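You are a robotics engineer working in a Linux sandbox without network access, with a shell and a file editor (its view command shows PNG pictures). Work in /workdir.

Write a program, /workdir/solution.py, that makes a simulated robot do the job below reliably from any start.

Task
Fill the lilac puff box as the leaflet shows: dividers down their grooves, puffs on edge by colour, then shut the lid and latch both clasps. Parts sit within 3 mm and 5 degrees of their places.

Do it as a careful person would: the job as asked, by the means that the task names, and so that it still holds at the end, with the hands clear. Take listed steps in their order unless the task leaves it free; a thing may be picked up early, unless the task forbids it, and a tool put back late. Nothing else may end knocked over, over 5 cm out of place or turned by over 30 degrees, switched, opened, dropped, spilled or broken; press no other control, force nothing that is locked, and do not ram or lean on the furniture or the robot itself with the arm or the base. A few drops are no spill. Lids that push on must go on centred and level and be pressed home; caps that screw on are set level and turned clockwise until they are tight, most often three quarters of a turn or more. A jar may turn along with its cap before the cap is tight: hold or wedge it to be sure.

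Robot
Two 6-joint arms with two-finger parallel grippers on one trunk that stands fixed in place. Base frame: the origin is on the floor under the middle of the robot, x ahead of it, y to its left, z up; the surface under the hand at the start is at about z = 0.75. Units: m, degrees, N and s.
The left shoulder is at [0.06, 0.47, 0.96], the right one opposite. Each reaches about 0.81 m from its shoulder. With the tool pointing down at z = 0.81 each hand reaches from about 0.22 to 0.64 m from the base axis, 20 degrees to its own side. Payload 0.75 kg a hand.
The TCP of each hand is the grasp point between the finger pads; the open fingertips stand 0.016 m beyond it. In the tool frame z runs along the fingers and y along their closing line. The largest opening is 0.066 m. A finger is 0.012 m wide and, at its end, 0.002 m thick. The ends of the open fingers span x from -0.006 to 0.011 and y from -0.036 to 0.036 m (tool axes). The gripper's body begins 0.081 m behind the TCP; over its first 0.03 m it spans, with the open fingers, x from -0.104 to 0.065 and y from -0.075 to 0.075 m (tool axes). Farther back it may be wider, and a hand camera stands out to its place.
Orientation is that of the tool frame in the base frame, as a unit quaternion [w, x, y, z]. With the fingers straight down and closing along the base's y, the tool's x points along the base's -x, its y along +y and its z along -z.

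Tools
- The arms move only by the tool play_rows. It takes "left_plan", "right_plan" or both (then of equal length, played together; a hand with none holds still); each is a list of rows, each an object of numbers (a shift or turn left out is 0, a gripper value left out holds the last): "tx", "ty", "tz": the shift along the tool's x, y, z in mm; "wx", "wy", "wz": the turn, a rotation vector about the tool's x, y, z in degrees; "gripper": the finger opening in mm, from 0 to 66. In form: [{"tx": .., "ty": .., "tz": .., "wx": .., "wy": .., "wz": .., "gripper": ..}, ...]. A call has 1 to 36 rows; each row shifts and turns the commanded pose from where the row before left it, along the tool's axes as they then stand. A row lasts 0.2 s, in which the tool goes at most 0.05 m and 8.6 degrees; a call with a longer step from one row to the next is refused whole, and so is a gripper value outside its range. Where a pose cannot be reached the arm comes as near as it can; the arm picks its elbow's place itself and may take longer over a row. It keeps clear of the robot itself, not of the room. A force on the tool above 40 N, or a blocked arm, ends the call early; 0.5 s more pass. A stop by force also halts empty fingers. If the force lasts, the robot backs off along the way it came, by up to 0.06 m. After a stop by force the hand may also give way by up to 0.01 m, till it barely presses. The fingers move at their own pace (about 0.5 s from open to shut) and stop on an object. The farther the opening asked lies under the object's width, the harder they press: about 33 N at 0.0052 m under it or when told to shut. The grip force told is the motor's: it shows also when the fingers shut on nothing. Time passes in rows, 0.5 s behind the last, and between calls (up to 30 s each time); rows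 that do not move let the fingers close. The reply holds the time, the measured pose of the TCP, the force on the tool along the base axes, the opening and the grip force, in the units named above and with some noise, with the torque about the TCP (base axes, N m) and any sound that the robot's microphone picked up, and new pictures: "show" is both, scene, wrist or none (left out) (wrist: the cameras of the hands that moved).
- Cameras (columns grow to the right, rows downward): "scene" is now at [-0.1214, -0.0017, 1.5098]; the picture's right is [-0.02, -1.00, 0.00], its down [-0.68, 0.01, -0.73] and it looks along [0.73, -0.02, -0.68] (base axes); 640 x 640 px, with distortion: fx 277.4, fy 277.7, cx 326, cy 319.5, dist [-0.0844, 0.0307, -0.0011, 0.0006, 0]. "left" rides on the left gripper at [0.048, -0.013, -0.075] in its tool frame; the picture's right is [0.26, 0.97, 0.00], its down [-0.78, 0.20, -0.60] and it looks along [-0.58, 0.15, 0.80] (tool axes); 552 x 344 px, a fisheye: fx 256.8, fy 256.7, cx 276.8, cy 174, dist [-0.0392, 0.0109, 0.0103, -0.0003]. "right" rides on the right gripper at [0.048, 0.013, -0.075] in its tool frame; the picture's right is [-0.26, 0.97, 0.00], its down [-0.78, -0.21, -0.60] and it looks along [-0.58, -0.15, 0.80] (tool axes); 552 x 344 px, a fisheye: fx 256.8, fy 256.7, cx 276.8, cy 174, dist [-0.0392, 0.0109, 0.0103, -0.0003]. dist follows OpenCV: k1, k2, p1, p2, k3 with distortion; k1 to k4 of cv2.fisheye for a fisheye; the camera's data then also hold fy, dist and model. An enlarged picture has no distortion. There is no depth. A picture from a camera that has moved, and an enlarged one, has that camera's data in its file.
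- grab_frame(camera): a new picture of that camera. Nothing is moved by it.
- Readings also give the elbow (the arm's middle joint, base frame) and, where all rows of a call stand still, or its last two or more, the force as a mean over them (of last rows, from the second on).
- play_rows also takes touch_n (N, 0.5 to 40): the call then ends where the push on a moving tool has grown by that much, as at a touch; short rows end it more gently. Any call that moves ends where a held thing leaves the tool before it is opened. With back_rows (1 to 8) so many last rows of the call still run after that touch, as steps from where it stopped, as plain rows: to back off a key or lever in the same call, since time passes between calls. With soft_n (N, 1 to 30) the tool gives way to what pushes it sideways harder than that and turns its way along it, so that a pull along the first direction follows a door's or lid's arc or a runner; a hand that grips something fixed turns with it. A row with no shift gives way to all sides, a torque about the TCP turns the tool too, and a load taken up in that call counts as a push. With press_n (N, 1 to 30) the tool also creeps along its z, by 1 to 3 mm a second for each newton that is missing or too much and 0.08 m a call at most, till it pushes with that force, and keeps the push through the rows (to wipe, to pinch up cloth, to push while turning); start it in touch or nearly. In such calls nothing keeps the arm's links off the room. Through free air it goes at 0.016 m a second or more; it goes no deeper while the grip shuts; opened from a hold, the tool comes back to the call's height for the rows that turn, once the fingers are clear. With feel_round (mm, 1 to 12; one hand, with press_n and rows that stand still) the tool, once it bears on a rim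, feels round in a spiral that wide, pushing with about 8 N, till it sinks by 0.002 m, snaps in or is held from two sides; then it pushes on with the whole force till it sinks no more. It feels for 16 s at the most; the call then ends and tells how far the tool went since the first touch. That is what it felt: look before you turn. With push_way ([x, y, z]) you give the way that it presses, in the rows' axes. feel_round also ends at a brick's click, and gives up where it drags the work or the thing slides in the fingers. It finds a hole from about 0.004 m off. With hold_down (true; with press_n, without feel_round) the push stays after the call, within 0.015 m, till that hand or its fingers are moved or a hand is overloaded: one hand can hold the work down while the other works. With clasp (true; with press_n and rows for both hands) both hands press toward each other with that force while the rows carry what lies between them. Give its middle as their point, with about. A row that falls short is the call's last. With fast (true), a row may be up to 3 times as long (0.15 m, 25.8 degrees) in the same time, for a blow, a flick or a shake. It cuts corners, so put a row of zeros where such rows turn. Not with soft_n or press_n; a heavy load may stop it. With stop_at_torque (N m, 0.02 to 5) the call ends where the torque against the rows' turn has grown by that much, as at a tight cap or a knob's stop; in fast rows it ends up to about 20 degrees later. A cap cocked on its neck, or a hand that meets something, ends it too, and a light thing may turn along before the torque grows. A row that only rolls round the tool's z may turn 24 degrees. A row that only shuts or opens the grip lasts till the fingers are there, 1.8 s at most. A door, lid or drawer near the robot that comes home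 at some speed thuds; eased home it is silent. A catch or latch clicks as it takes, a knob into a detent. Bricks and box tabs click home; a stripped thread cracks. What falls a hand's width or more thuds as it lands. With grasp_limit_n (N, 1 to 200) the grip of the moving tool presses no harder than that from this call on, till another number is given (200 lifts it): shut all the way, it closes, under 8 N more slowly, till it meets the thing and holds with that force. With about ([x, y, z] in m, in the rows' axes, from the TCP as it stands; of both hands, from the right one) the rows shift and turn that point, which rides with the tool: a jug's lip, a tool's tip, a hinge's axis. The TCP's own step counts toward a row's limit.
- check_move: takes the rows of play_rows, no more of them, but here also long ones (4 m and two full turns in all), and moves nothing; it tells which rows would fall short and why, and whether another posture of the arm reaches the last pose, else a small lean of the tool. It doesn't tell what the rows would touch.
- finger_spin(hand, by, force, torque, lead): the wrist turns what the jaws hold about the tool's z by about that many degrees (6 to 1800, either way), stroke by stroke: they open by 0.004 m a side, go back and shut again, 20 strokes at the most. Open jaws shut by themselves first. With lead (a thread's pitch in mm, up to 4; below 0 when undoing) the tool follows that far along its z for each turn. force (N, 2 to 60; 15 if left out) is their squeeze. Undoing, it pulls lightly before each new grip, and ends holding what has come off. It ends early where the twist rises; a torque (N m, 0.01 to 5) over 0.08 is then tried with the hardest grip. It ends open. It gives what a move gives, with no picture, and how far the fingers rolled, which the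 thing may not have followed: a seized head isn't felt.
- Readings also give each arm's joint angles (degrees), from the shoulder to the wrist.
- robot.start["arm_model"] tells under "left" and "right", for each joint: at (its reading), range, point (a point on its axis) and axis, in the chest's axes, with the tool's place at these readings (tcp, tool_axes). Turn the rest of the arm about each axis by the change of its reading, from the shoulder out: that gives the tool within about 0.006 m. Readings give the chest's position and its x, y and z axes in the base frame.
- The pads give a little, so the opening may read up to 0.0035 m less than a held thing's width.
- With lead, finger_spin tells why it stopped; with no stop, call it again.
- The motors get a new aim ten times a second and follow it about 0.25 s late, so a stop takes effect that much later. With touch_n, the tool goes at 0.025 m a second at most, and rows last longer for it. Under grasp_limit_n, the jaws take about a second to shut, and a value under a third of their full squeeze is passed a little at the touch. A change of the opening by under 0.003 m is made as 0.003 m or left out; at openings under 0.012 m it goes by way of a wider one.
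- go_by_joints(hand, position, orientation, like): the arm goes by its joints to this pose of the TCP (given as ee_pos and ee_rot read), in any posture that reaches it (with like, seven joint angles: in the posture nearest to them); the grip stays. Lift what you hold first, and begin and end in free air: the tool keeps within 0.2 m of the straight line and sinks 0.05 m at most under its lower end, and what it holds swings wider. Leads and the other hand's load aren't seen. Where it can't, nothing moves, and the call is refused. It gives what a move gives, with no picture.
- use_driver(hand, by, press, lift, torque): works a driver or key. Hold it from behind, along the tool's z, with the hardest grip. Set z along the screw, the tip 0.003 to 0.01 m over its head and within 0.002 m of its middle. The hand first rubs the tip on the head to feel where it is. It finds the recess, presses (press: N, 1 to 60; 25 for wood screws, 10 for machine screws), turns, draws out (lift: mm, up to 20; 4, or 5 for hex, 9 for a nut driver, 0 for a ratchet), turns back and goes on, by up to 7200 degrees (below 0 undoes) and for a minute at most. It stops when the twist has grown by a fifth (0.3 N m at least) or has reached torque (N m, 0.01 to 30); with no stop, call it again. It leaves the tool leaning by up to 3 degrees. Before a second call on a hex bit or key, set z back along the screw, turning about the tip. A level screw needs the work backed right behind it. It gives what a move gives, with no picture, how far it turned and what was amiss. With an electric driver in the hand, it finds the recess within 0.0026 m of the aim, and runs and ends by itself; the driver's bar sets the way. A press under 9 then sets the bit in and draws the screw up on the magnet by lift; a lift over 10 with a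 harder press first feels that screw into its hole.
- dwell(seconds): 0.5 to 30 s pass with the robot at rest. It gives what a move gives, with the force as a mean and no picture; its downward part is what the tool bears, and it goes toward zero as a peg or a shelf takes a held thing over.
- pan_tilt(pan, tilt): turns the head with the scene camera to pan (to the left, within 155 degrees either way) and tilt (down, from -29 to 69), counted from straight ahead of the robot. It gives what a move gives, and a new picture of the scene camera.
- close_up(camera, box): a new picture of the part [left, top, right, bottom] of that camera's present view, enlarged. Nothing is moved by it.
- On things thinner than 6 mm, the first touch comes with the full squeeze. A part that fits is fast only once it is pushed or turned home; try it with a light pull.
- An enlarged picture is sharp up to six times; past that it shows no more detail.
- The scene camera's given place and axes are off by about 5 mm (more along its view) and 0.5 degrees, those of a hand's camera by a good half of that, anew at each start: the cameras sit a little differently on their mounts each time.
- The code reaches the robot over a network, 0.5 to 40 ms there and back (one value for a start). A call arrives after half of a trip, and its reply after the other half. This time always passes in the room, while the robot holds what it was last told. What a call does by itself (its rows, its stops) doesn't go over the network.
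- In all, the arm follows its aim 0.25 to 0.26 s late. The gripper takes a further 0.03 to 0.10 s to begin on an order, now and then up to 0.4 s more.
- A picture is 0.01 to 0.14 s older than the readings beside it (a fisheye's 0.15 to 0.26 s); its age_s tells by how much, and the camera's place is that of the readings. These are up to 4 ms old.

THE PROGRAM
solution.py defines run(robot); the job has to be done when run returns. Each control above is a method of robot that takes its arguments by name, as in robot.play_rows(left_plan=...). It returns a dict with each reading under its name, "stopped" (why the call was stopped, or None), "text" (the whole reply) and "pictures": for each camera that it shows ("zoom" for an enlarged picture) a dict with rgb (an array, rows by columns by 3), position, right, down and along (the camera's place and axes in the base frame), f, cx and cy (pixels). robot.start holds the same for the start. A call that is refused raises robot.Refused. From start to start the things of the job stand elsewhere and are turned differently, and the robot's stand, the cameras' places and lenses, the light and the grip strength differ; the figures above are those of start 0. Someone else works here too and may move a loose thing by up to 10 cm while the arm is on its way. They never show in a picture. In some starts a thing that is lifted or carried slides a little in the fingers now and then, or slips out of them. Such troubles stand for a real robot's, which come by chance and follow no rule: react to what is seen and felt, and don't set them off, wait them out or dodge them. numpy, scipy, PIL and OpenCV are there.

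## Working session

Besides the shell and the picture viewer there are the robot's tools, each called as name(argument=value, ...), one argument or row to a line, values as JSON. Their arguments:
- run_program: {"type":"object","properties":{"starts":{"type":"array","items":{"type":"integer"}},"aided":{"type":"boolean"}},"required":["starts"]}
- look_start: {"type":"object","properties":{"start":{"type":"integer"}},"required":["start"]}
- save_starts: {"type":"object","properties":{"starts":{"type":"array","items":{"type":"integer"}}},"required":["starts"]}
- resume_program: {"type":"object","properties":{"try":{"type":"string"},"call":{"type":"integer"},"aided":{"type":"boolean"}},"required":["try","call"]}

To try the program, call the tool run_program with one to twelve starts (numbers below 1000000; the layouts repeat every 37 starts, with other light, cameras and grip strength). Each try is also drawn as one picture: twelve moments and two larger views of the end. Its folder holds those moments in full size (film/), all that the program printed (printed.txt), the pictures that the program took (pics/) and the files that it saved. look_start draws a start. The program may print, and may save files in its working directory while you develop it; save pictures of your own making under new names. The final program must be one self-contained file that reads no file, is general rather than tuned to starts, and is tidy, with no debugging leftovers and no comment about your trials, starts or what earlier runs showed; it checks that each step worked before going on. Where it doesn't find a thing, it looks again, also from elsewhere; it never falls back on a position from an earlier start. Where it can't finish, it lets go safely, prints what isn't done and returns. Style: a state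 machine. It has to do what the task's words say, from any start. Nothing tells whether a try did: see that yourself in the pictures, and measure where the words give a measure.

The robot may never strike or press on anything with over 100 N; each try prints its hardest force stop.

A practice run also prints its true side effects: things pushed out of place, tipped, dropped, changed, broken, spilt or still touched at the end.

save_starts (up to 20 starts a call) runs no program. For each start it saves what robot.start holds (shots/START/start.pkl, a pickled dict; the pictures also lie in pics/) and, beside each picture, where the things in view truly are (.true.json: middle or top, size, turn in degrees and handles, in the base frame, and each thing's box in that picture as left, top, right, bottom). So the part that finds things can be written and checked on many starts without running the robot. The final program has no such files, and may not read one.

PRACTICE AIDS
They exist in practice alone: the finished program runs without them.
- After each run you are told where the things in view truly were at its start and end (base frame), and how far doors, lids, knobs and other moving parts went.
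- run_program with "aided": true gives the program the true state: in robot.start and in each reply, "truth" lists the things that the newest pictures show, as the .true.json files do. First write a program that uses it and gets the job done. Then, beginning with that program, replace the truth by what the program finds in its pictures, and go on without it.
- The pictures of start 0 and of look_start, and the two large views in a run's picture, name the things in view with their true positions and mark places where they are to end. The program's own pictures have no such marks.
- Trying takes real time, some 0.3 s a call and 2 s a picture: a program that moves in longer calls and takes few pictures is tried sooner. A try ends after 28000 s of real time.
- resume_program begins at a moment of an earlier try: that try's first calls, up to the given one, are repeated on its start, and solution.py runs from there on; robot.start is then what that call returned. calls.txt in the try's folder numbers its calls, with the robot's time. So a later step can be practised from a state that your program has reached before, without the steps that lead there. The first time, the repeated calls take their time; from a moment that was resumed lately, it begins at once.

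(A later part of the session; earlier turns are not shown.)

```bash
cd /workdir && cat src/arm.py
```

```text
# ---------------------------------------------------------------- one arm

STILL = {'tx': 0.0}
RIM_SQUEEZE = 8
EDGE_SQUEEZE = 14
STIFFNESS = np.array([65, 245, 255, 50, 100, 22])


class Trouble(Exception):
    """A step did not work out; the text says what was seen."""


class OutOfReach(Trouble):
    """A move was not begun, because the joints don't allow it."""


class Strayed(Trouble):
    """A part is not where it should be; place is where it was last known, or where it was laid on purpose."""

    def __init__(self, part, place, how, laid=False):
        super().__init__('the %s %s' % (part.name, how))
        self.part, self.place, self.laid, self.searched = part, place, laid, []


def quaternion_pose(position, q):
    return pose(Rot.from_quat([q[1], q[2], q[3], q[0]]).as_matrix(), position)


def row_of(move):
    values = np.r_[1000 * move[:3, 3], np.degrees(to_vec(move)[3:])]
    return dict(zip(('tx', 'ty', 'tz', 'wx', 'wy', 'wz'), map(float, values)))


def nominal_mount(name):
    s = SIDE[name]
    along = unit([-0.5768, 0.1527 * s, 0.8025])
    right = unit([0.2562 * s, 0.9666, 0.0])
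    right = unit(right - along * (right @ along))
    return pose(np.column_stack([right, np.cross(along, right), along]), [0.0483, -0.0128 * s, -0.0742])


def lead(q, sense):
    """How far the command has to lie ahead of joints that move in the given sense, for weight and friction."""
    load = 1.6 * (UPPER_ARM[0] * np.cos(q[1]) + UPPER_ARM[1] * np.sin(q[1])) + FOREARM * np.sin(q[1] + q[2]) - 0.4
    sag = np.array([0, -0.8 - 1.7 * load, -0.5, 0, -0.05, 0])
    return np.radians(sag + sense * np.array([0.25, 0.53 + load, 0.37, 0.11, 0.08, 0.24]))


def with_lead(goal, start):
    return goal + lead(goal, np.clip((goal - start) / np.radians(0.06), -1, 1))


class Arm:
    """Keeps the commanded joints and the calibration of one arm."""

    def __init__(self, robot, name):
        self.robot, self.name = robot, name
        self.mount = nominal_mount(name)
        self.base, self.offset, self.offsets, self.clicks = np.eye(4), np.zeros(6), {}, 0
        self.cast = self.part = self.held = None
        self.by_rim, self.trust = False, 0.0
        self.lens = View(robot.start['pictures'][name])
        self.read(robot.start)
        self.lose_track()

    def lose_track(self):
        self.command = self.q + lead(self.q, 0)
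        self.unsure = np.full(6, np.radians(1.0) ** 2)

    def keep_track(self, start, last):
        """Corrects the reckoned command by where the joints have come to rest; last began the move's final leg."""
        moved = self.q - last
        stuck = np.abs(moved) < np.radians(0.2)
        ahead = np.clip(self.command - self.q, lead(self.q, -1), lead(self.q, 1))
        ahead = np.where(stuck, ahead, lead(self.q, np.sign(moved)))
        self.unsure += np.radians(0.03) ** 2 + (0.004 * np.abs(self.q - start).max()) ** 2
        gain = self.unsure / (self.unsure + np.radians(np.where(stuck, 0.3, 0.17)) ** 2)
        self.command = self.command + gain * (self.q + ahead - self.command)
        self.unsure *= 1 - gain * ~stuck

    def read(self, reply):
        n = self.name
        self.reply = reply
        self.clicks += 'click' in str(reply.get('heard'))
        self.width, self.squeeze, self.force = (reply[n + key] for key in ('_gripper_width', '_gripper_force', '_force'))
        q = np.radians(np.array(reply[n + '_joint angles'], float)[[0, 1, 3, 4, 5, 6]])
        q[[0, 3, 5]] *= -SIDE[n]
        turned = quaternion_pose((0, 0, 0), reply[n + '_ee_rot'])

        def misfit(q):
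            T = forward(n, q)
            elbow = shoulder(n) + rot('z', np.degrees(q[0])) @ rot('y', np.degrees(q[1])) @ [UPPER_ARM[0], 0, UPPER_ARM[1]]
            return np.r_[T[:3, 3] - reply[n + '_ee_pos'], elbow - reply[n + '_elbow'], 0.05 * to_vec(inv(turned) @ T)[3:]]

        r, J = slopes(misfit, q)
        self.q = q - np.linalg.solve(J.T @ J + 0.06 ** 2 * np.eye(6), J.T @ r)

    @property
    def tool(self):
        """Where the tool truly is, as far as the pictures have shown."""
        return self.tool_at(self.q)

    def tool_at(self, q):
        return self.base @ forward(self.name, q + self.offset)

    def reach(self, T):
        return wrist_reach(self.name, inv(self.base) @ T)

    def strain(self, *poses):
        return max(strain_of(self.name, inv(self.base) @ T) for T in poses)

    def joints_for(self, T):
        q = inverse(self.name, inv(self.base) @ T)
        if self.reach(T) > 0.603 or np.any(q < JOINT_LOW) or np.any(q > JOINT_HIGH):
            raise OutOfReach('the %s arm cannot reach %s' % (self.name, T[:3, 3].round(3)))
        return q - self.offset

    def rows_to(self, joints, step, spin=6.0):
        """Rows that lead the command through the given joint angles."""
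        rows, q0 = [], self.command
        for q1 in joints:
            n = 1
            while True:
                path = [forward(self.name, q0 + (q1 - q0) * k / n) for k in range(n + 1)]
                moves = np.array([to_vec(inv(a) @ b) for a, b in zip(path, path[1:])])
                excess = max(np.linalg.norm(moves[:, :3], axis=1).max() / step,
                             np.degrees(np.linalg.norm(moves[:, 3:], axis=1).max()) / spin)
                if excess <= 1:
                    break
                n = max(n + 1, int(n * excess))
            rows += [row_of(from_vec(move)) for move in moves]
            q0 = q1
        return rows

    def send(self, rows, **options):
        """Plays rows; a stop or an emptied grip is a trouble."""
        self.read(self.robot.play_rows(**{self.name + '_plan': rows}, **options))
        stopped = self.reply['stopped']
        if stopped:
            self.recover()
        self.check_hold()
        if stopped:
            raise Trouble('the %s arm was stopped: %s' % (self.name, stopped))

    def wait(self, seconds):
        self.read(self.robot.dwell(seconds=seconds))

    def recover(self):
        self.wait(0.5)
        self.lose_track()

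    def check_hold(self):
        if self.part and self.width < (WIDE if self.by_rim else self.part.thinnest):
            part, self.part = self.part, None
            raise Strayed(part, self.tool @ self.held, 'has left the fingers')

    def play(self, path, step, spin):
        """Leads the joints along a path that begins where they are."""
        commands = [with_lead(path[1], path[0]) - path[1] + path[0]] + [with_lead(b, a) for a, b in zip(path, path[1:])]
        rows = self.rows_to(commands, step, spin) + [STILL] * 2
        for k in range(0, len(rows), 36):
            self.send(rows[k:k + 36])
        if np.abs(self.q - path[-1]).max() > np.radians(15):
            raise Trouble('the %s arm has not followed its path' % self.name)
        self.command = commands[-1]
        self.keep_track(path[0], path[-2])

    def travel(self, *poses):
        """A quick move by the joints through free air, with its middle lifted where it would sag."""
        path = [self.q]
        for goal in map(self.joints_for, poses):
            first, middle, last = (self.tool_at(q) @ TIP for q in (path[-1], (path[-1] + goal) / 2, goal))
            sag = min(first[2, 3], last[2, 3]) - middle[2, 3]
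            if sag > 0.005:
                with suppress(OutOfReach):
                    path.append(self.joints_for(shift(z=sag) @ middle @ inv(TIP)))
            path.append(goal)
        self.play(path, 0.04, 8.0)

    def glide(self, *goals, step=0.01):
        """A slow move in straight lines."""
        path, start = [self.q], self.tool
        for goal in goals:
            way = to_vec(inv(start) @ goal)
            count = int(np.ceil(max(np.linalg.norm(way[:3]) / 0.025, np.linalg.norm(way[3:]) / 0.1, 1e-3)))
            path += [self.joints_for(start @ from_vec(way * k / count)) for k in range(1, count + 1)]
            start = goal
        self.play(path, step, 4.0)

    def withdraw(self, goal):
        """Goes straight toward a goal, as far as the arm can."""
        try:
            self.glide(goal, step=0.02)
        except OutOfReach:
            self.send([row_of(pose(p=(inv(self.tool) @ goal)[:3, 3] / 10))] * 10 + [STILL] * 2)
            self.lose_track()

    def rise(self, height):
        """Takes the fingertips straight up to a height over the table, drawing in where the reach ends."""
        goal = shift(z=TABLE + height - (self.tool @ TIP)[2, 3]) @ self.tool
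        if goal[2, 3] > self.tool[2, 3] + 0.005:
            while self.reach(goal) > 0.597:
                goal = pose(p=0.002 * unit(shoulder(self.name) - goal[:3, 3])) @ goal
            self.withdraw(goal)

    def off_by(self, goal):
        """How far the fingertips, or the part that they hold, are from a goal; height counts less."""
        point = self.held if self.part else TIP
        way = ((self.tool @ point)[:3, 3] - (goal @ point)[:3, 3]) * [1, 1, 0.4]
        return float(np.hypot(np.linalg.norm(way), 0.03 * np.linalg.norm(to_vec(inv(self.tool) @ goal)[3:])))

    def settle(self, goal, within, tries=4):
        """Closes in on a goal, unless something holds the hand back."""
        for _ in range(tries):
            before = self.off_by(goal)
            if before > within:
                self.glide(goal)
            if self.off_by(goal) > max(0.003, 0.8 * before):
                break

    def short_of(self, goal):
        """How far the fingertips have stayed behind a goal, along their own way."""
        return float((inv(self.tool @ TIP) @ goal @ TIP)[2, 3])

    def ease(self, *rows, **options):
        """Takes the strain off the joints, so that they stay at rest through the rows that follow."""
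        eased = self.q + lead(self.q, 0)
        self.send(self.rows_to([eased], 0.04, 8.0) + list(rows), **options)
        self.command = eased

    def bear(self, T, point, force, *rows, **options):
        """Aims beyond a pose by as much as the soft joints give when a point of the tool pushes with a force."""
        q = self.joints_for(T)
        command = q + lead(q, 0) + force @ slopes(lambda q: apply(self.tool_at(q), point), q)[1] / STIFFNESS
        self.send(self.rows_to([command], 0.003, 2.0) + list(rows), **options)
        self.command = command

    def grip(self, opening, **options):
        self.ease({'gripper': 1000.0 * opening}, **options)

    def take(self, part, place, thickest=None):
        """Shuts the fingers on the faces of a part that stands at a place; tells whether they hold it, and it alone."""
        thickest = thickest or part.thickest
        self.grip(0.0, grasp_limit_n=200)
        if self.width > thickest:
            self.wait(0.5)
        if part.thinnest <= self.width <= thickest:
            held = inv(self.tool) @ place
            self.part, self.by_rim = part, False
            self.held = pose(rot('y', np.degrees(np.arctan2(held[0, 2], held[2, 2]))), held[:3, 3] * [1, 0, 1])
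            if isinstance(part, Puff):
                part.narrow, part.squash, part.covering = 1.0, self.width / (2 * PUFF_SHAPE[2]), None
        return self.part is not None

    def take_by_rim(self, part, place):
        """Shuts the fingers lightly across a puff; its held frame then has x along their closing line."""
        self.grip(0.0, grasp_limit_n=RIM_SQUEEZE)
        self.wait(1.5)
        if WIDE < self.width < 0.057:
            held = inv(self.tool) @ place
            axis = unit(held[:3, 1] * [1, 0, 1])
            self.part, self.by_rim = part, True
            self.held = pose(np.column_stack([(0, 1, 0), axis, np.cross((0, 1, 0), axis)]), held[:3, 3] * [1, 0, 1])
            part.narrow = min((self.width + 0.002) / (2 * PUFF_RADIUS), 1.0)
        return self.part is not None

    def take_by_edges(self, part, place):
        """Shuts the fingers across a lying plate while their tips bear on what it lies on."""
        self.glide(self.tool @ shift(z=0.008), step=0.003)
        self.send([{'gripper': 0.0}, STILL], grasp_limit_n=EDGE_SQUEEZE)
        self.wait(1.5)
        if 0.05 < self.width < 0.057:
            self.part, self.by_rim, self.held = part, True, inv(self.tool) @ place
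            self.held[1, 3] = 0
        return self.part is not None

    def release(self, opening):
        self.part = None
        self.grip(opening)

    def picture(self, half=0.95, down=-0.55, right=0.0):
        """An undistorted picture round a direction of the hand's camera."""
        ends = self.lens.pixels([[right - half, down, 1], [right + half, down, 1]])
        row = np.clip(ends[:, 1].mean(), 8, self.lens.h - 8)
        box = [max(ends[0, 0], 0), row - 6, min(ends[1, 0], self.lens.w), row + 6]
        reply = self.robot.close_up(camera=self.name, box=[int(round(v)) for v in box])
        return View(reply['pictures']['zoom'], self.cast)

    def picture_of(self, T, half):
        x, y, z = (inv(self.tool @ self.mount) @ T)[:3, 3]
        way = np.clip(np.array([y, x]) / max(z, 0.03), -1.2, 1.2)
        aim = np.clip(way, -0.7, 0.7)
        view = self.picture(half + np.abs(way - aim).max(), *aim)
        view.T = self.tool @ self.mount
        return view

    def calibrate(self, view):
        """Finds the camera's place on the hand from the fingertips' outline."""
        def edges(view, T, reach):
            return find_steps(view, -view.grey, T, finger_lines(inv(T)[:3, 3], self.width), reach, 0.08)

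        nominal = nominal_mount(self.name)
        fit = Fit(view, edges, lambda x: inv(nominal @ from_vec(x)), np.repeat([0.003, 0.005], 3), 24)
        if fit.share > 0.7:
            self.mount = inv(fit.T)
        return fit.share > 0.7

    def head_for(self, thing):
        """Takes up the joint errors that were last seen at a thing."""
        self.offset = self.offsets.get(thing.name, self.offset)

    def locate(self, thing, view, wide=False):
        """Fits a thing on the table and this arm's joint errors to a picture; tells whether it fitted.
        The errors turn the hand by some degrees, but hardly shift it: at first sight the base takes up that shift."""
        def base(x):
            return self.base if self.offsets else pose(p=(self.tool - self.tool_at(self.q + x[:6]))[:3, 3] * [1, 1, 0])

        def place(x):
            return inv(base(x) @ forward(self.name, self.q + self.offset + x[:6]) @ self.mount) @ thing.pose @ planar(x[6:])

        def backing(fit):
            """The box's long edges would fit anywhere along it, so those across it have to fit as well."""
            return fit.lesser_share(6, 7) if isinstance(thing, Box) else fit.share

        wide = wide or thing.viewer != self.name
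        doubt = (0.15, 0.5) if thing.name in self.offsets else (0.3, 1.2) if self.offsets else (0.3, 3.0)
        sigma = np.r_[np.radians(np.repeat(doubt, 3)), (0.012, 0.012, 0.04) if wide else (0.003, 0.003, 0.01)]
        reach = np.ceil((0.13 if wide else 0.08) * view.f[0])
        fit = Fit(view, thing.edges, place, sigma, reach)
        for spread in (1, 1, 2, 2, 3, 3, 4, 4) * wide:
            if spread > 1 and backing(fit) > 0.55:
                break
            start = search(view, thing, place, sigma * np.repeat((1, spread), (6, 3)), 4000)[0]
            other = Fit(view, thing.edges, place, sigma, reach, start)
            fit = max(fit, other, key=lambda f: (f.share + backing(f)) * min(f.count, 40))
        if np.any(np.array([fit.share, backing(fit), fit.count]) < ((0.45, 0.35, 40) if wide else (0.38, 0.2, 20))):
            return False
        if self.cast is None:
            self.cast = view.white
        self.base = base(fit.x)
        self.offset = self.offsets[thing.name] = self.offset + fit.x[:6]
        thing.pose, thing.viewer = thing.pose @ planar(fit.x[6:]), self.name
        if isinstance(thing, Box):
            view.box = fit.T
        return True

    def inspect(self, view):
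        """Fits the pose of the held part to a picture; while it fits poorly, also as if it had slid or turned far.
        Trust is then 1, or else the share of it that showed as expected."""
        part, held, play, most, self.trust = self.part, self.held, self.part.play, 0.0, 0.0
        pads = pose(p=inv(held)[:3, 3] * [1, 0, 1]) @ shift(z=-0.009)
        for angle, scale, share in [(0, 1, 0.6), (0, 3.5, 0.66)] + [(angle, 1, 0.75) for angle in part.twists]:
            start = held @ pads @ turn('y', angle)
            fit = Fit(view, part.edges, lambda x: inv(self.mount) @ start @ form(part, x) @ inv(pads),
                      play * scale, np.ceil(0.04 * scale * view.f[0]))
            self.trust = self.trust or fit.share * min(fit.count / 16, 1)
            if fit.share >= max(share, most + 0.12) and fit.count >= 15:
                self.held, most = start @ from_vec(fit.x) @ inv(pads), fit.share
                part.play, self.trust = part.later_play, 1.0
            if most >= part.good_share:
                break

    def spot(self, part, guesses, view, sigma, wide=None):
        """The pose of a part that fits a picture best, sought near some guesses, or as wide round them; or None."""
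        seen = inv(self.tool @ self.mount)
        if wide is not None:
            guesses = guesses[:1] + roam(view, seen, part, guesses, wide)
        best, most = None, 0.45
        for guess in guesses:
            fit = Fit(view, part.edges, lambda x: seen @ guess @ form(part, x), sigma,
                      np.ceil(2.5 * sigma[:3].max() / max((seen @ guess)[2, 3], 0.05) * view.f[0] + 3))
            if fit.share > most and fit.count >= 15:
                best, most = guess @ from_vec(fit.x), fit.share
        return best
```

```bash
cd /workdir && sed -n 1,330p src/job.py
```

```text
# ---------------------------------------------------------------- the job

CRUISE = 0.125
TILTS = range(0, 45, 4)
TRAY_RIBBON = -95.0
MEETING_TILTS = (78, -25)
LOOSE = np.r_[0.003, 0.003, 0.002, np.radians([2, 0.01, 3]), 0.05]
SEATED = np.r_[0.004, 0.002, 0.0004, np.radians([2, 0.01, 2]), 0.05]
OFFERED = np.r_[0.013, 0.013, 0.009, np.radians([1.5, 0.01, 4])]
OFFERED_ANYHOW = np.r_[0.007, 0.007, 0.007, np.radians([4, 0.01, 4])]
FALLEN = np.r_[0.003, 0.003, 0.003, np.radians([5, 0.01, 5]), 0.03]
ANYHOW = np.r_[0.015, 0.015, 0.005, np.radians([15, 0.01, 15])]
NEARLY = np.r_[0.008, 0.008, 0.004, np.radians([5, 0.01, 5])]
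SEEN_NEARER = 0.001
SIGHT_SLOPE = 0.75
PUFF_TOLERANCE = 0.0015
LONE_PUFF = 0.0115
STRADDLE = 0.062
UNDER_LID = 0.024
LID_PUSH = 31.0
LATCHED = 0.064


class Stuck(Exception):
    """A step has failed too often to go on."""


def raised(T, height):
    """A frame moved straight up or down to a height over the table."""
    return shift(z=TABLE + height - T[2, 3]) @ T


def pinch(P, tilt):
    """The tool pose that holds a puff at P by the top of its faces."""
    return hand_at(P @ shift(z=PUFF_GRIP), tilt)


def effort(arm, tilt, *frames, liked=5):
    """How awkward it is for an arm to work at and above frames with its wrist tilted toward the robot."""
    poses = [hand_at(raised(T, height), tilt) for T in frames for height in (0.04, CRUISE)]
    return ((tilt - liked) / 8) ** 2 + 1000 * arm.strain(*poses)


def easiest(arms, *frames):
    """The arm and the tilt that serve some frames best."""
    return min(product(arms, TILTS), key=lambda way: effort(*way, *frames))


def straddle(B, k, arm, lean, x, z):
    """The tool pose with one fingertip at x and z before a clasp of a box at B, and the other over its lid."""
    side = SIDE[arm.name]
    near_tip = B @ shift(x, CLASPS[k] + 0.003 * side, z) @ turn('y', -18)
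    return hand_at(near_tip @ shift(STRADDLE / 2) @ turn('z', -90 * side), lean)


def latching(arms, B, k):
    """The least effort of latching a clasp of a box at B, with its arm and lean."""
    path = (-0.069, 0.116), (-0.065, 0.047)
    ways = [(lean / 10 + 1000 * arm.strain(*(straddle(B, k, arm, lean, x, z) for x, z in path)), arm, lean)
            for arm in (arms if k == 0 else arms[::-1]) for lean in (10, 20, 30, 40)]
    return min(ways, key=lambda way: way[0])


def sighted(eye, T, height):
    """A frame slid along the line of sight to a height over the table."""
    return pose(T[:3, :3], eye + (T[:3, 3] - eye) * (TABLE + height - eye[2]) / (T[2, 3] - eye[2]))


def off_flat(ribbon):
    """The turn about its axis by which a puff misses standing on a flat of its rim."""
    return ribbon % FACET - FACET / 2


class Job:
    """The states are methods, each of which returns the next one."""

    def __init__(self, robot):
        self.robot = robot
        self.arms = self.left, self.right = Arm(robot, 'left'), Arm(robot, 'right')
        self.box, self.rack, self.tray = Box(), Rack(), Tray()
        self.arm, self.goal = self.left, None
        self.strays, self.doubts, self.cramped = [], set(), set()
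        self.first_scene, self.surveyed = None, False
        self.attempts = Counter()

    def run(self):
        """Whatever goes wrong in a state, the hands regroup and the next step is chosen afresh."""
        state = self.begin
        while state != self.finish:
            try:
                state = state()
            except Stuck as stuck:
                print('Giving up:', stuck)
                state = self.finish
            except Exception as trouble:
                state = self.note(trouble)
        self.finish()

    def note(self, trouble):
        print('Trouble:', trouble)
        self.attempts['trouble'] += 1
        if isinstance(trouble, Strayed):
            self.strays.insert(0, trouble)
            self.doubt_puffs(trouble.place, 0.09)
        else:
            self.surveyed = False
        return self.regroup if self.attempts['trouble'] <= 25 else self.finish

    def spend(self, step, limit):
        """Counts an attempt at a step."""
        self.attempts[step] += 1
        if self.attempts[step] > limit:
            raise Stuck('%s has failed %d times' % (step, limit))
        return self.attempts[step]

    # ------------------------------------------------------------ getting about and looking

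    def other(self, arm):
        return self.left if arm is self.right else self.right

    def park(self, arm, far=False):
        rest = shift(0.25, 0.55 * SIDE[arm.name], 1.02) if far else shift(0.3, 0.4 * SIDE[arm.name], 1.0)
        if arm.tool[1, 3] * SIDE[arm.name] < abs(rest[1, 3]) - 0.03 or arm.tool[2, 3] < 0.95:
            arm.rise(CRUISE)
            arm.travel(rest @ DOWN)

    def use(self, arm):
        """Makes an arm the working one and takes the other out of its way."""
        self.arm = arm
        self.park(self.other(arm))
        return arm

    def look(self, thing, half=0.95, needed=True):
        """Updates where a thing and the held part are; returns the picture."""
        view = self.arm.picture(half)
        if not self.arm.locate(thing, view) and needed:
            raise Trouble('the %s is not where it was' % thing.name)
        if self.arm.part:
            self.arm.inspect(view)
        return view

    def approach(self, thing, goal):
        """Brings the hand over a thing, to the tool pose goal(), and looks."""
        arm = self.arm
        arm.rise(CRUISE)
        arm.head_for(thing)
        if thing.name in arm.offsets:
            arm.travel(goal())
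            with suppress(Trouble):
                return self.look(thing)
        self.overlook(thing)
        arm.travel(goal())
        return self.look(thing)

    def head_picture(self, turn_no):
        """A picture of the table with both arms out of the way, from one of three angles."""
        for arm in self.arms:
            self.park(arm, far=True)
        pan, tilt = [(0, 52), (8, 47), (-8, 56)][turn_no % 3]
        scene = View(self.robot.pan_tilt(pan=pan, tilt=tilt)['pictures']['scene'])
        uv = np.clip(scene.project(corners_of((0.2, 0.75), (-0.55, 0.62), (0.78,))), 0, scene.w - 1)
        return View(self.robot.close_up(camera='scene', box=[int(k) for k in (*uv.min(0), *uv.max(0))])['pictures']['zoom'])

    def overlook(self, thing):
        """Finds a thing afresh from high above it."""
        arm, above = self.arm, thing.pose @ shift(z=0.22)
        inward = unit((shoulder(arm.name) - above[:3, 3]) * [1, 1, 0])
        poses = [hand_at(pose(p=d * inward) @ above, tilt) for d in np.arange(0, 0.2, 0.01) for tilt in (10, 0)]
        arm.rise(CRUISE)
        arm.travel(min(poses, key=lambda T: arm.strain(T)))
        view = arm.picture(1.0, -0.3)
        if not arm.locate(thing, view, wide=True):
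            raise Trouble('the %s does not show from above' % thing.name)
        if thing is self.tray and not thing.colours:
            thing.sort_colours(view, arm.tool @ arm.mount)

    # ------------------------------------------------------------ states: beginning, choosing and ending

    def begin(self):
        for arm in self.arms:
            if not arm.calibrate(arm.lens):
                arm.calibrate(View(self.robot.grab_frame(camera=arm.name)['pictures'][arm.name]))
        return self.survey

    def regroup(self):
        """After a trouble: sees what the hands still hold, and frees an empty one from what it may touch."""
        for arm in self.arms:
            arm.recover()
            arm.check_hold()
        for arm in self.arms:
            tips = arm.tool @ TIP
            if tips[2, 3] < TABLE + 0.08:
                self.doubt_puffs(tips, 0.03)
            if not arm.part and arm.squeeze > 2:
                arm.grip(0.066 if arm.width > WIDE else arm.width + 0.01)
            if not arm.part and np.linalg.norm((tips - self.other(arm).tool @ TIP)[:3, 3]) < 0.1:
                arm.withdraw(arm.tool @ shift(z=-0.07))
        return self.choose

    def survey(self):
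        """Finds the things on the table with the head camera; after a trouble, from another angle each time."""
        scene, things = self.head_picture(self.attempts['trouble']), [self.tray, self.box, self.rack]
        self.first_scene = self.first_scene or scene
        for n, thing in enumerate(things):
            found = find_on_table(scene, thing, things[:n])
            if found is not None and (thing.pose is None or apart(found, thing.pose) > 0.02):
                thing.pose = thing.home = found
                for arm in self.arms:
                    arm.offsets.pop(thing.name, None)
            if thing.pose is None:
                raise Trouble('the %s does not show in the head camera' % thing.name)
        self.surveyed = True
        return self.choose

    def choose(self):
        """Picks the next step of the leaflet."""
        box = self.box
        if not self.surveyed:
            return self.survey
        for arm in self.arms:
            if arm.part:
                self.arm = arm
                return self.carry_divider if isinstance(arm.part, Divider) else self.carry_puff
        self.strays.sort(key=lambda stray: stray.laid)
        if self.strays and not self.strays[0].laid:
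            return self.find_divider if isinstance(self.strays[0].part, Divider) else self.find_puff
        if self.doubts:
            return self.check_puffs
        if len(box.dividers) < len(GROOVES):
            return self.fetch_divider
        if not box.puffs and not self.attempts['room']:
            return self.make_room
        if self.misplaced():
            return self.lift_misplaced
        if self.strays:
            return self.find_puff
        if len(box.puffs) < len(PLACES):
            return self.fetch_puff
        if box.lid:
            return self.shut_lid
        return self.latch if len(box.latched) < len(CLASPS) else self.finish

    def finish(self):
        """Puts back what a hand still holds, takes the hands clear and tells what is left."""
        for arm in self.arms:
            with suppress(Trouble, self.robot.Refused):
                arm.recover()
                if arm.part:
                    self.put_back(self.use(arm))
            with suppress(Trouble, self.robot.Refused):
                arm.recover()
                self.park(arm)
        box = self.box
        seated = [k for k, T in box.puffs.items() if k not in self.doubts and np.linalg.norm(T[:2, 3]) < 0.003]
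        left = {'dividers to set in': len(GROOVES) - len(box.dividers), 'puffs to set in place': len(PLACES) - len(seated),
                'lid to shut': int(box.lid > 0), 'clasps to latch': len(CLASPS) - len(box.latched)}
        undone = ', '.join('%d %s' % (count, what) for what, count in left.items() if count)
        print('Not done: ' + undone if undone else 'Done: the box is filled, shut and latched.')

    def put_back(self, arm):
        """Sets the held part down over a free slot of the arm's own stand; returns where."""
        stand = self.rack if arm is self.left else self.tray

        def above(way, height):
            over = stand.pose @ shift(*stand.slots[way[0]]) @ shift(z=height) @ turn('y', way[1])
            return over @ inv(arm.held) if arm.held[2, 2] < -0.5 else hand_at(over @ shift(z=0.025))

        def cost(way):
            free = min([0.07] + [apart(above(way, 0) @ arm.held, stray.place) for stray in self.strays])
            return arm.strain(above(way, 0.015), above(way, 0.08)) - free + 1e-5 * abs(way[1]) + (way[0] in stand.full)

        way = min(product(range(len(stand.slots)), (0, -FACET, FACET) if isinstance(arm.part, Puff) else (0,)), key=cost)
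        self.approach(stand, lambda: above(way, 0.08))
        arm.glide(above(way, 0.015))
        arm.settle(above(way, 0.015), 0.0015, 2)
        arm.release(min(arm.width + 0.016, 0.066))
        return arm.tool @ arm.held

    # ------------------------------------------------------------ states: dividers

    def groove(self, k):
        return self.box.pose @ shift(0, GROOVES[k], SEAT_HEIGHT)

    def divider_grip(self, arm, source, k):
        """The least effort of moving a divider into a groove, with its tilt and how far off the middle it grips."""
        return min((effort(arm, tilt, *(T @ shift(-back) for T in (source, self.groove(k))), liked=12) + 250 * back,
                    tilt, back) for tilt in TILTS for back in (0, 0.015))

    def fetch_divider(self):
        """Fills the grooves from the right; one that the left arm can't reach well is served by way of a nearer one."""
        box, rack = self.box, self.rack
        k = max(set(range(len(GROOVES))) - box.dividers)
        if box.name not in self.left.offsets:
            self.use(self.left)
            self.overlook(box)
        if not rack.full:
            raise Strayed(Divider(), rack.pose @ shift(*rack.slots[0]), 'is missing from the rack')
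        slot = max(rack.full)

        def cost(j):
            onward = 1 + self.divider_grip(self.right, self.groove(j), k)[0] if j < k else 0
            fetching = 1 + self.divider_grip(self.left, rack.pose @ shift(*rack.slots[slot]), j)[0]
            return onward + fetching * (j not in box.dividers)

        j = min(range(k, -1, -1), key=cost)
        if j in box.dividers:
            self.use(self.right)
            self.pull_divider(box, j, k)
        else:
            self.use(self.left)
            self.pull_divider(rack, slot, j)
        return self.seat_divider

    def pull_divider(self, thing, j, k):
        """Grips the divider in a slot of the rack or a groove of the box; one that is missed twice has strayed."""
        arm, self.goal = self.arm, k
        if thing is self.rack:
            slot, filled = shift(*thing.slots[j]), thing.full
        else:
            slot, filled = shift(0, GROOVES[j], SEAT_HEIGHT), thing.dividers
        tilt, back = self.divider_grip(arm, thing.pose @ slot, k)[1:]

        def above(height):
            return hand_at(thing.pose @ slot @ shift(-back, 0, DIVIDER_GRIP + height), tilt)

        arm.grip(0.016)
        self.approach(thing, lambda: above(0.08))
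```

```bash
cd /workdir && sed -n 780,1066p src/job.py
```

```text
            self.seek_with(stray.place)
            self.peer(stray.place, height)
            if not self.sight(stray, half, ANYHOW):
                return self.scan_table
        k = min(self.free_places(part.colour), key=lambda k: apart(self.place(k), stray.place))
        off = inv(self.place(k)) @ stray.place
        near = np.all(np.abs(off[:3, 3] - (0, -0.003 * (-1) ** k, 0)) < (0.022, 0.006, 0.006))
        if near and abs(off[1, 1]) > 0.98 and tries % 4:
            self.box.puffs[k] = shift(*off[:2, 3])
            self.doubts.add(k)
            self.strays.pop(0)
            return self.choose
        return self.pick_puff

    def find_divider(self):
        """Looks down from two sides on where a divider was last known, and after a miss round about there."""
        stray, box, rack = self.strays[0], self.box, self.rack
        self.spend('fetching back a divider', 12)
        spread = 0.07 * (len(stray.searched) % 4 > 0)
        centre, views = raised(shift(*RANDOM.normal(size=2) * spread) @ stray.place, 0.02), []
        stray.searched.append(stray.place)
        self.seek_with(centre)
        for y in (-0.055, 0.055):
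            self.peer(shift(y=y) @ centre, 0.26)
            views.append(self.view_of(centre, 0.9))
        seats = [(self.groove(k), box.dividers, k) for k in range(len(GROOVES))]
        seats += [(rack.pose @ shift(*slot), rack.full, k) for k, slot in enumerate(rack.slots)]
        free = [seat for seat, filled, k in seats if k not in filled and apart(seat, centre) < 0.15]
        taken = [seat for seat, filled, k in seats if k in filled]
        found = [(quality - 0.8 * apart(P, stray.place) - 0.1 * sum(apart(P, Q) < 0.015 for Q in stray.searched[1:]), P)
                 for quality, P in LooseDivider().sightings(views, free)
                 if quality > 0.75 and all(np.linalg.norm((P - seat)[:3, 3]) > 0.014 for seat in taken)]
        if not found:
            return self.choose
        P = stray.place = max(found, key=lambda sighting: sighting[0])[1]
        log('    stray', fmt(inv(box.pose) @ P), box.pose[:3, :3].T @ P[:3, 1])
        for seat, filled, k in seats:
            off = np.abs(inv(seat) @ P)
            if np.all(off[:3, 3] < (0.012, 0.004, 0.004)) and np.diag(off).min() > np.cos(np.radians(4)):
                filled.add(k)
                self.strays.pop(0)
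                return self.choose
        return self.pick_divider

    def scan_table(self):
        """Seeks a stray's colour with the head camera, first where there was none at the start."""
        stray, before = self.strays[0], self.first_scene

        def there_before(T):
            coloured = sample(stray.part.colouring(before), before.project([[T[:3, 3]]])).item() > 0.5
            return coloured and apart(T, self.tray.pose) > 0.13

        view = self.head_picture(self.spend('seeking a ' + stray.part.name, 7) - 1)
        stray.laid = False
        stray.searched.append(stray.place)
        spent = stray.searched + [P for colour, P in self.known_puffs() if colour == stray.part.colour]
        fresh = [T for T in self.patches(stray.part, view, stray.searched[0]) if all(apart(T, P) > 0.025 for P in spent)]
        fresh.sort(key=there_before)
        log('    scan', [fmt(T) for T in fresh])
        stray.place = fresh[0] if fresh else shift(*RANDOM.normal(size=2) * 0.05) @ stray.searched[0]
        self.strays.append(self.strays.pop(0))
        return self.choose

    def room(self, points, place):
        """How far points near a place are from the table and from all that is on it; foam gives a little."""
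        gaps = [points[..., 2] - TABLE] + [thing.gap(apply(inv(thing.pose), points), (inv(thing.pose) @ place)[:3, 3])
                                           for thing in (self.box, self.rack, self.tray) if apart(thing.pose, place) < 0.3]
        gaps += [Puff.gap(apply(inv(P), points)) + 0.0015 for _, P in self.known_puffs() if apart(P, place) < 0.09]
        return np.min(gaps, 0)

    def best_grip(self, arm, part, place, like=None):
        """The opening and the tool's poses that take a part with the most room round the fingers,
        if possible like another pose."""
        def lack(gaps):
            return np.maximum(2.5 - 1000 * gaps.min(1), 0) ** 2

        def awkwardness(T):
            return 1000 * arm.strain(T, T @ shift(z=-0.09)) + 0.4 * inverse(arm.name, T)[5] ** 2

        def ranked(kind, u):
            u = u[:, kind(place, u)[2][:, 2, 2] < -0.65]
            openings, entries, goals, poor = kind(place, u)
            coming, there = hand_points(entries, openings), hand_points(goals, openings)
            cost = poor[:, 0] + 8 * (1 + goals[:, 2, 2]) + 0.7 * lack(part.gap(apply(inv(place), coming)))
            cost += lack(np.minimum(self.room(coming, place), self.room(there, place)))
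            if like is not None:
                cost += 3 * (3 - np.sum(goals[:, :3, :3] * like[:3, :3], (1, 2)))
            ways = [(cost[n] + awkwardness(goals[n]), u[:, n], openings[n, 0], entries[n], goals[n])
                    for n in np.argsort(cost)[:400]]
            return sorted(ways, key=lambda way: way[0])[:15]

        best = []
        for kind in (part.by_faces, part.by_rim):
            ways = ranked(kind, RANDOM.uniform(-1, 1, (7, 3000, 1)))
            for spread in (0.25, 0.1) * bool(ways):
                u = np.repeat(np.stack([way[1] for way in ways], 1), 40, 1)
                u += spread * RANDOM.normal(size=u.shape) * RANDOM.random((1, u.shape[1], 1))
                ways = ranked(kind, np.clip(u, -1, 1))
            best += ways[:1]
        best = min(best, key=lambda way: way[0], default=(np.inf,))
        if best[0] > 50:
            raise Trouble('the fingers have no room round the %s' % part.name)
        log('    grip %.1f %.1f' % (best[0], 1000 * best[2]), fmt(inv(self.box.pose) @ best[4] @ TIP @ DOWN), 'entry', 1000 * (inv(best[4]) @ best[3])[:3, 3])
        return best[2:]

    def reach_for(self, stray, look):
        """Plans a grip, looks from just before it, plans anew if need be, and goes in; returns the opening."""
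        arm, goal = self.arm, None
        for _ in range(3):
            planned = stray.place
            opening, entry, goal = self.best_grip(arm, stray.part, planned, goal)
            high = entry @ shift(z=-0.08)
            arm.rise(CRUISE)
            arm.grip(opening)
            arm.travel(raised(high, max(CRUISE + 0.016, high[2, 3] - TABLE)))
            arm.glide(high, entry @ shift(z=-0.03), step=0.02)
            look()
            if np.linalg.norm((stray.place - planned)[:3, 3]) < 0.003 and abs(stray.place[:3, 1] @ planned[:3, 1]) > 0.99:
                break
        entry, goal = (pose(p=(stray.place - planned)[:3, 3]) @ T for T in (entry, goal))
        arm.settle(entry @ shift(z=-0.03), 0.0015, 2)
        self.doubt_puffs(stray.place, 0.05)
        arm.glide(entry, goal, step=0.006)
        arm.settle(goal, 0.001, 2)
        log('    reached', fmt(inv(goal) @ arm.tool))
        return opening

    def draw_back(self, opening):
        """Leaves the place of a stray, with it if the fingers hold it."""
        arm = self.arm
        log('    width', arm.width)
        self.strays[0].laid = False
        if arm.part:
            self.strays.pop(0)
        else:
            arm.grip(opening)
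        arm.withdraw(arm.tool @ shift(z=-0.06))
        arm.rise(CRUISE)

    def pick_puff(self):
        stray, arm = self.strays[0], self.arm
        puff, k = stray.part, self.free_places(stray.part.colour)[0]
        opening = self.reach_for(stray, lambda: self.sight(stray, 0.8, NEARLY))
        self.goal, puff.placer, puff.drift = k, self.placer(k).name, (0.0003, 0)
        puff.tilt = easiest([self.placer(k)], self.place(k))[1]
        if opening > WIDE:
            arm.take_by_rim(puff, stray.place)
        else:
            arm.take(puff, pose((arm.tool @ DOWN @ turn('y', puff.tilt))[:3, :3], stray.place[:3, 3]), LONE_PUFF)
        self.draw_back(opening)
        if arm.part and arm.by_rim:
            seen = arm.spot(puff, [arm.tool @ arm.held @ turn('x', a) for a in (0, -20, 20, -40, 40)], arm.picture(), FALLEN)
            arm.held = arm.held if seen is None else inv(arm.tool) @ seen
        return self.choose

    def pick_divider(self):
        stray, arm = self.strays[0], self.arm
        loose = stray.part = LooseDivider()

        def look():
            quality, P = loose.match(self.view_of(stray.place, 0.8), stray.place, 0.4 * loose.doubt, 14)
            log('    stray %.2f' % quality, fmt(inv(stray.place) @ P))
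            if quality < 0.45:
                stray.place = stray.searched[0]
                raise Trouble('the divider does not show from nearer')
            stray.place = loose.on_table(P)

        opening = self.reach_for(stray, look)
        if opening > WIDE:
            arm.take_by_edges(loose, stray.place)
        else:
            arm.take(Divider(), stray.place @ turn('x', 180 * (stray.place[:3, 2] @ arm.tool[:3, 2] > 0)))
        self.draw_back(opening)
        if arm.part and not arm.by_rim:
            arm.inspect(arm.picture())
        return self.choose

    # ------------------------------------------------------------ states: lid and clasps

    def lid_sweep(self, arm, tilt, first, last):
        """Tool poses that go down beside the open lid's end, under it, and with it over its top; deeper after a miss."""
        side, under = SIDE[arm.name], max(0.116 - 0.004 * self.attempts[arm.name + ' sweeps'], 0.108)
        angles = np.array([165, 150, 130, 110, 90, 75, 60, 45, 30])
        clear = np.interp(angles, (30, 60, 130), (0.01, 0.014, 0.018))
        points = [(0.12, 0.165, 0.12), (0.12, 0.16, 0.06), (0.12, 0.155, 0.03), (0.12, under, 0.03)]
        points += [apply(lid_pose(a), (-0.017, under - 0.002, 0.0692 + c)) for a, c in zip(angles, clear)]
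        headings = np.interp([180] * 4 + list(angles), (60, 150), (last, first))
        return [hand_at(self.box.pose @ flat_pose(x, side * y, z, side * h), tilt) for (x, y, z), h in zip(points, headings)]

    def shut_lid(self):
        """Lifts the lid by its end with the shut fingers and carries it over its top.
        If it was moved before and doesn't show open, it may be shut."""
        box = self.box
        tries = self.spend('shutting the lid', 6)

        def cost(way):
            arm, tilt, first, last = way
            unusual = (58 - tilt) / 2 + ((first + 62) / 12) ** 2 + ((last + 80) / 15) ** 2 + 3 * (arm is self.right)
            return unusual + 4 * self.attempts[arm.name + ' sweeps'] + 1000 * arm.strain(*self.lid_sweep(*way))

        way = min(product(self.arms, (58, 52), range(-94, -37, 8), (-70, -80, -92, -102)), key=cost)
        log('LID', way[0].name, way[1:], cost(way))
        arm, end = self.use(way[0]), shift(0.03, 0.09 * SIDE[way[0].name], CRUISE)
        arm.grip(0.0, grasp_limit_n=200)
        try:
            self.approach(box, lambda: hand_at(box.pose @ end, easiest([arm], box.pose @ end)[1]))
        except Trouble:
            box.lid = 180.0 * (tries == 1)
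            raise
        arm.travel(self.lid_sweep(*way)[0])
        self.view_of(raised(box.pose @ end, RIM_HEIGHT), 0.9)
        sweep = self.lid_sweep(*way)[1:]
        self.attempts[arm.name + ' sweeps'] += 1
        for T in sweep:
            arm.glide(T)
        box.lid = 0
        arm.rise(0.16)
        return self.latch

    def latch(self):
        """Looks at a clasp and, while it stands out, swings it in with the near fingertip,
        above its lip, where that can't jam."""
        box = self.box
        k = min(set(range(len(CLASPS))) - box.latched)
        arm, lean = latching(self.arms, box.pose, k)[1:]
        log('LATCH', k, arm.name, lean, latching(self.arms, box.pose, k)[0])

        def at(x, z):
            return straddle(box.pose, k, arm, lean, x, z)

        self.use(arm).rise(0.13)
        arm.head_for(box)
        arm.grip(0.066, grasp_limit_n=200)
        for _ in range(3):
            arm.travel(at(-0.069, 0.116))
            view = arm.picture()
            out = box.clasp_front(view, arm.tool @ arm.mount, CLASPS[k]) if arm.locate(box, view, wide=True) else None
            if arm.off_by(at(-0.069, 0.116)) < 0.03:
                break
        log('    front', out)
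        if out is None:
            box.lid = 0 if self.attempts['latching clasp 0'] else 180.0
            raise Trouble('no clasp shows at the front of the box')
        if out < LATCHED:
            box.latched.add(k)
            return self.choose
        self.spend('latching clasp %d' % k, 5)
        arm.grip(STRADDLE)
        arm.glide(at(-0.067, 0.076), step=0.02)
        self.look(box, needed=False)
        arm.settle(at(-0.067, 0.076), 0.0015, 2)
        arm.glide(at(-0.066, 0.064), at(-0.061, 0.054), step=0.003)
        self.squeeze_clasp(arm, at(0, 0))
        arm.grip(0.066, grasp_limit_n=200)
        return self.latch

    def squeeze_clasp(self, arm, upright):
        """Holds the lid down with the far finger and squeezes until the clasp clicks. The push is straight down, since
        a box that is dragged leaves its puffs behind. The hand rolls about the far finger, to keep the near one low
        on the clasp, where it has the most leverage. The grip slackens before the push ends."""
        B, side = self.box.pose[:3, :3], np.sign(upright[2, 1])
        arm.clicks, push = 0, LID_PUSH

        def bear(force, *rows, **options):
            far = apply(TIP, (0, side * arm.width / 2, 0))
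            roll = np.degrees(np.arcsin(UNDER_LID / arm.width) - np.arcsin(abs(upright[2, 1])))
            R = B @ rot('y', -roll) @ B.T @ upright[:3, :3]
            arm.bear(pose(R, apply(arm.tool, far) - R @ far), far, (0, 0, -force), *rows, STILL, **options)

        with suppress(Trouble):
            for share in (0.25, 0.5, 0.75):
                bear(share * push, STILL)
            for limit in range(4, 34, 2):
                bear(push, {'gripper': 42.0}, grasp_limit_n=limit)
                push = np.clip(push + 0.5 * (LID_PUSH - arm.force[2]), 0.7 * LID_PUSH, 1.3 * LID_PUSH)
                log('    push %.1f' % push)
                if arm.clicks or arm.width < 0.048:
                    break
        arm.send([{'gripper': 42.0}, STILL, STILL], grasp_limit_n=8)
        arm.send([{'gripper': 1000 * arm.width - 3.5}, STILL, STILL], grasp_limit_n=2)
        for share in (0.5, 0.15) * (arm.force[2] > 15):
            bear(share * push, STILL)
        arm.glide(pose(p=B @ (-0.003, 0, 0.008)) @ arm.tool, step=0.003)


def run(robot):
    Job(robot).run()
```

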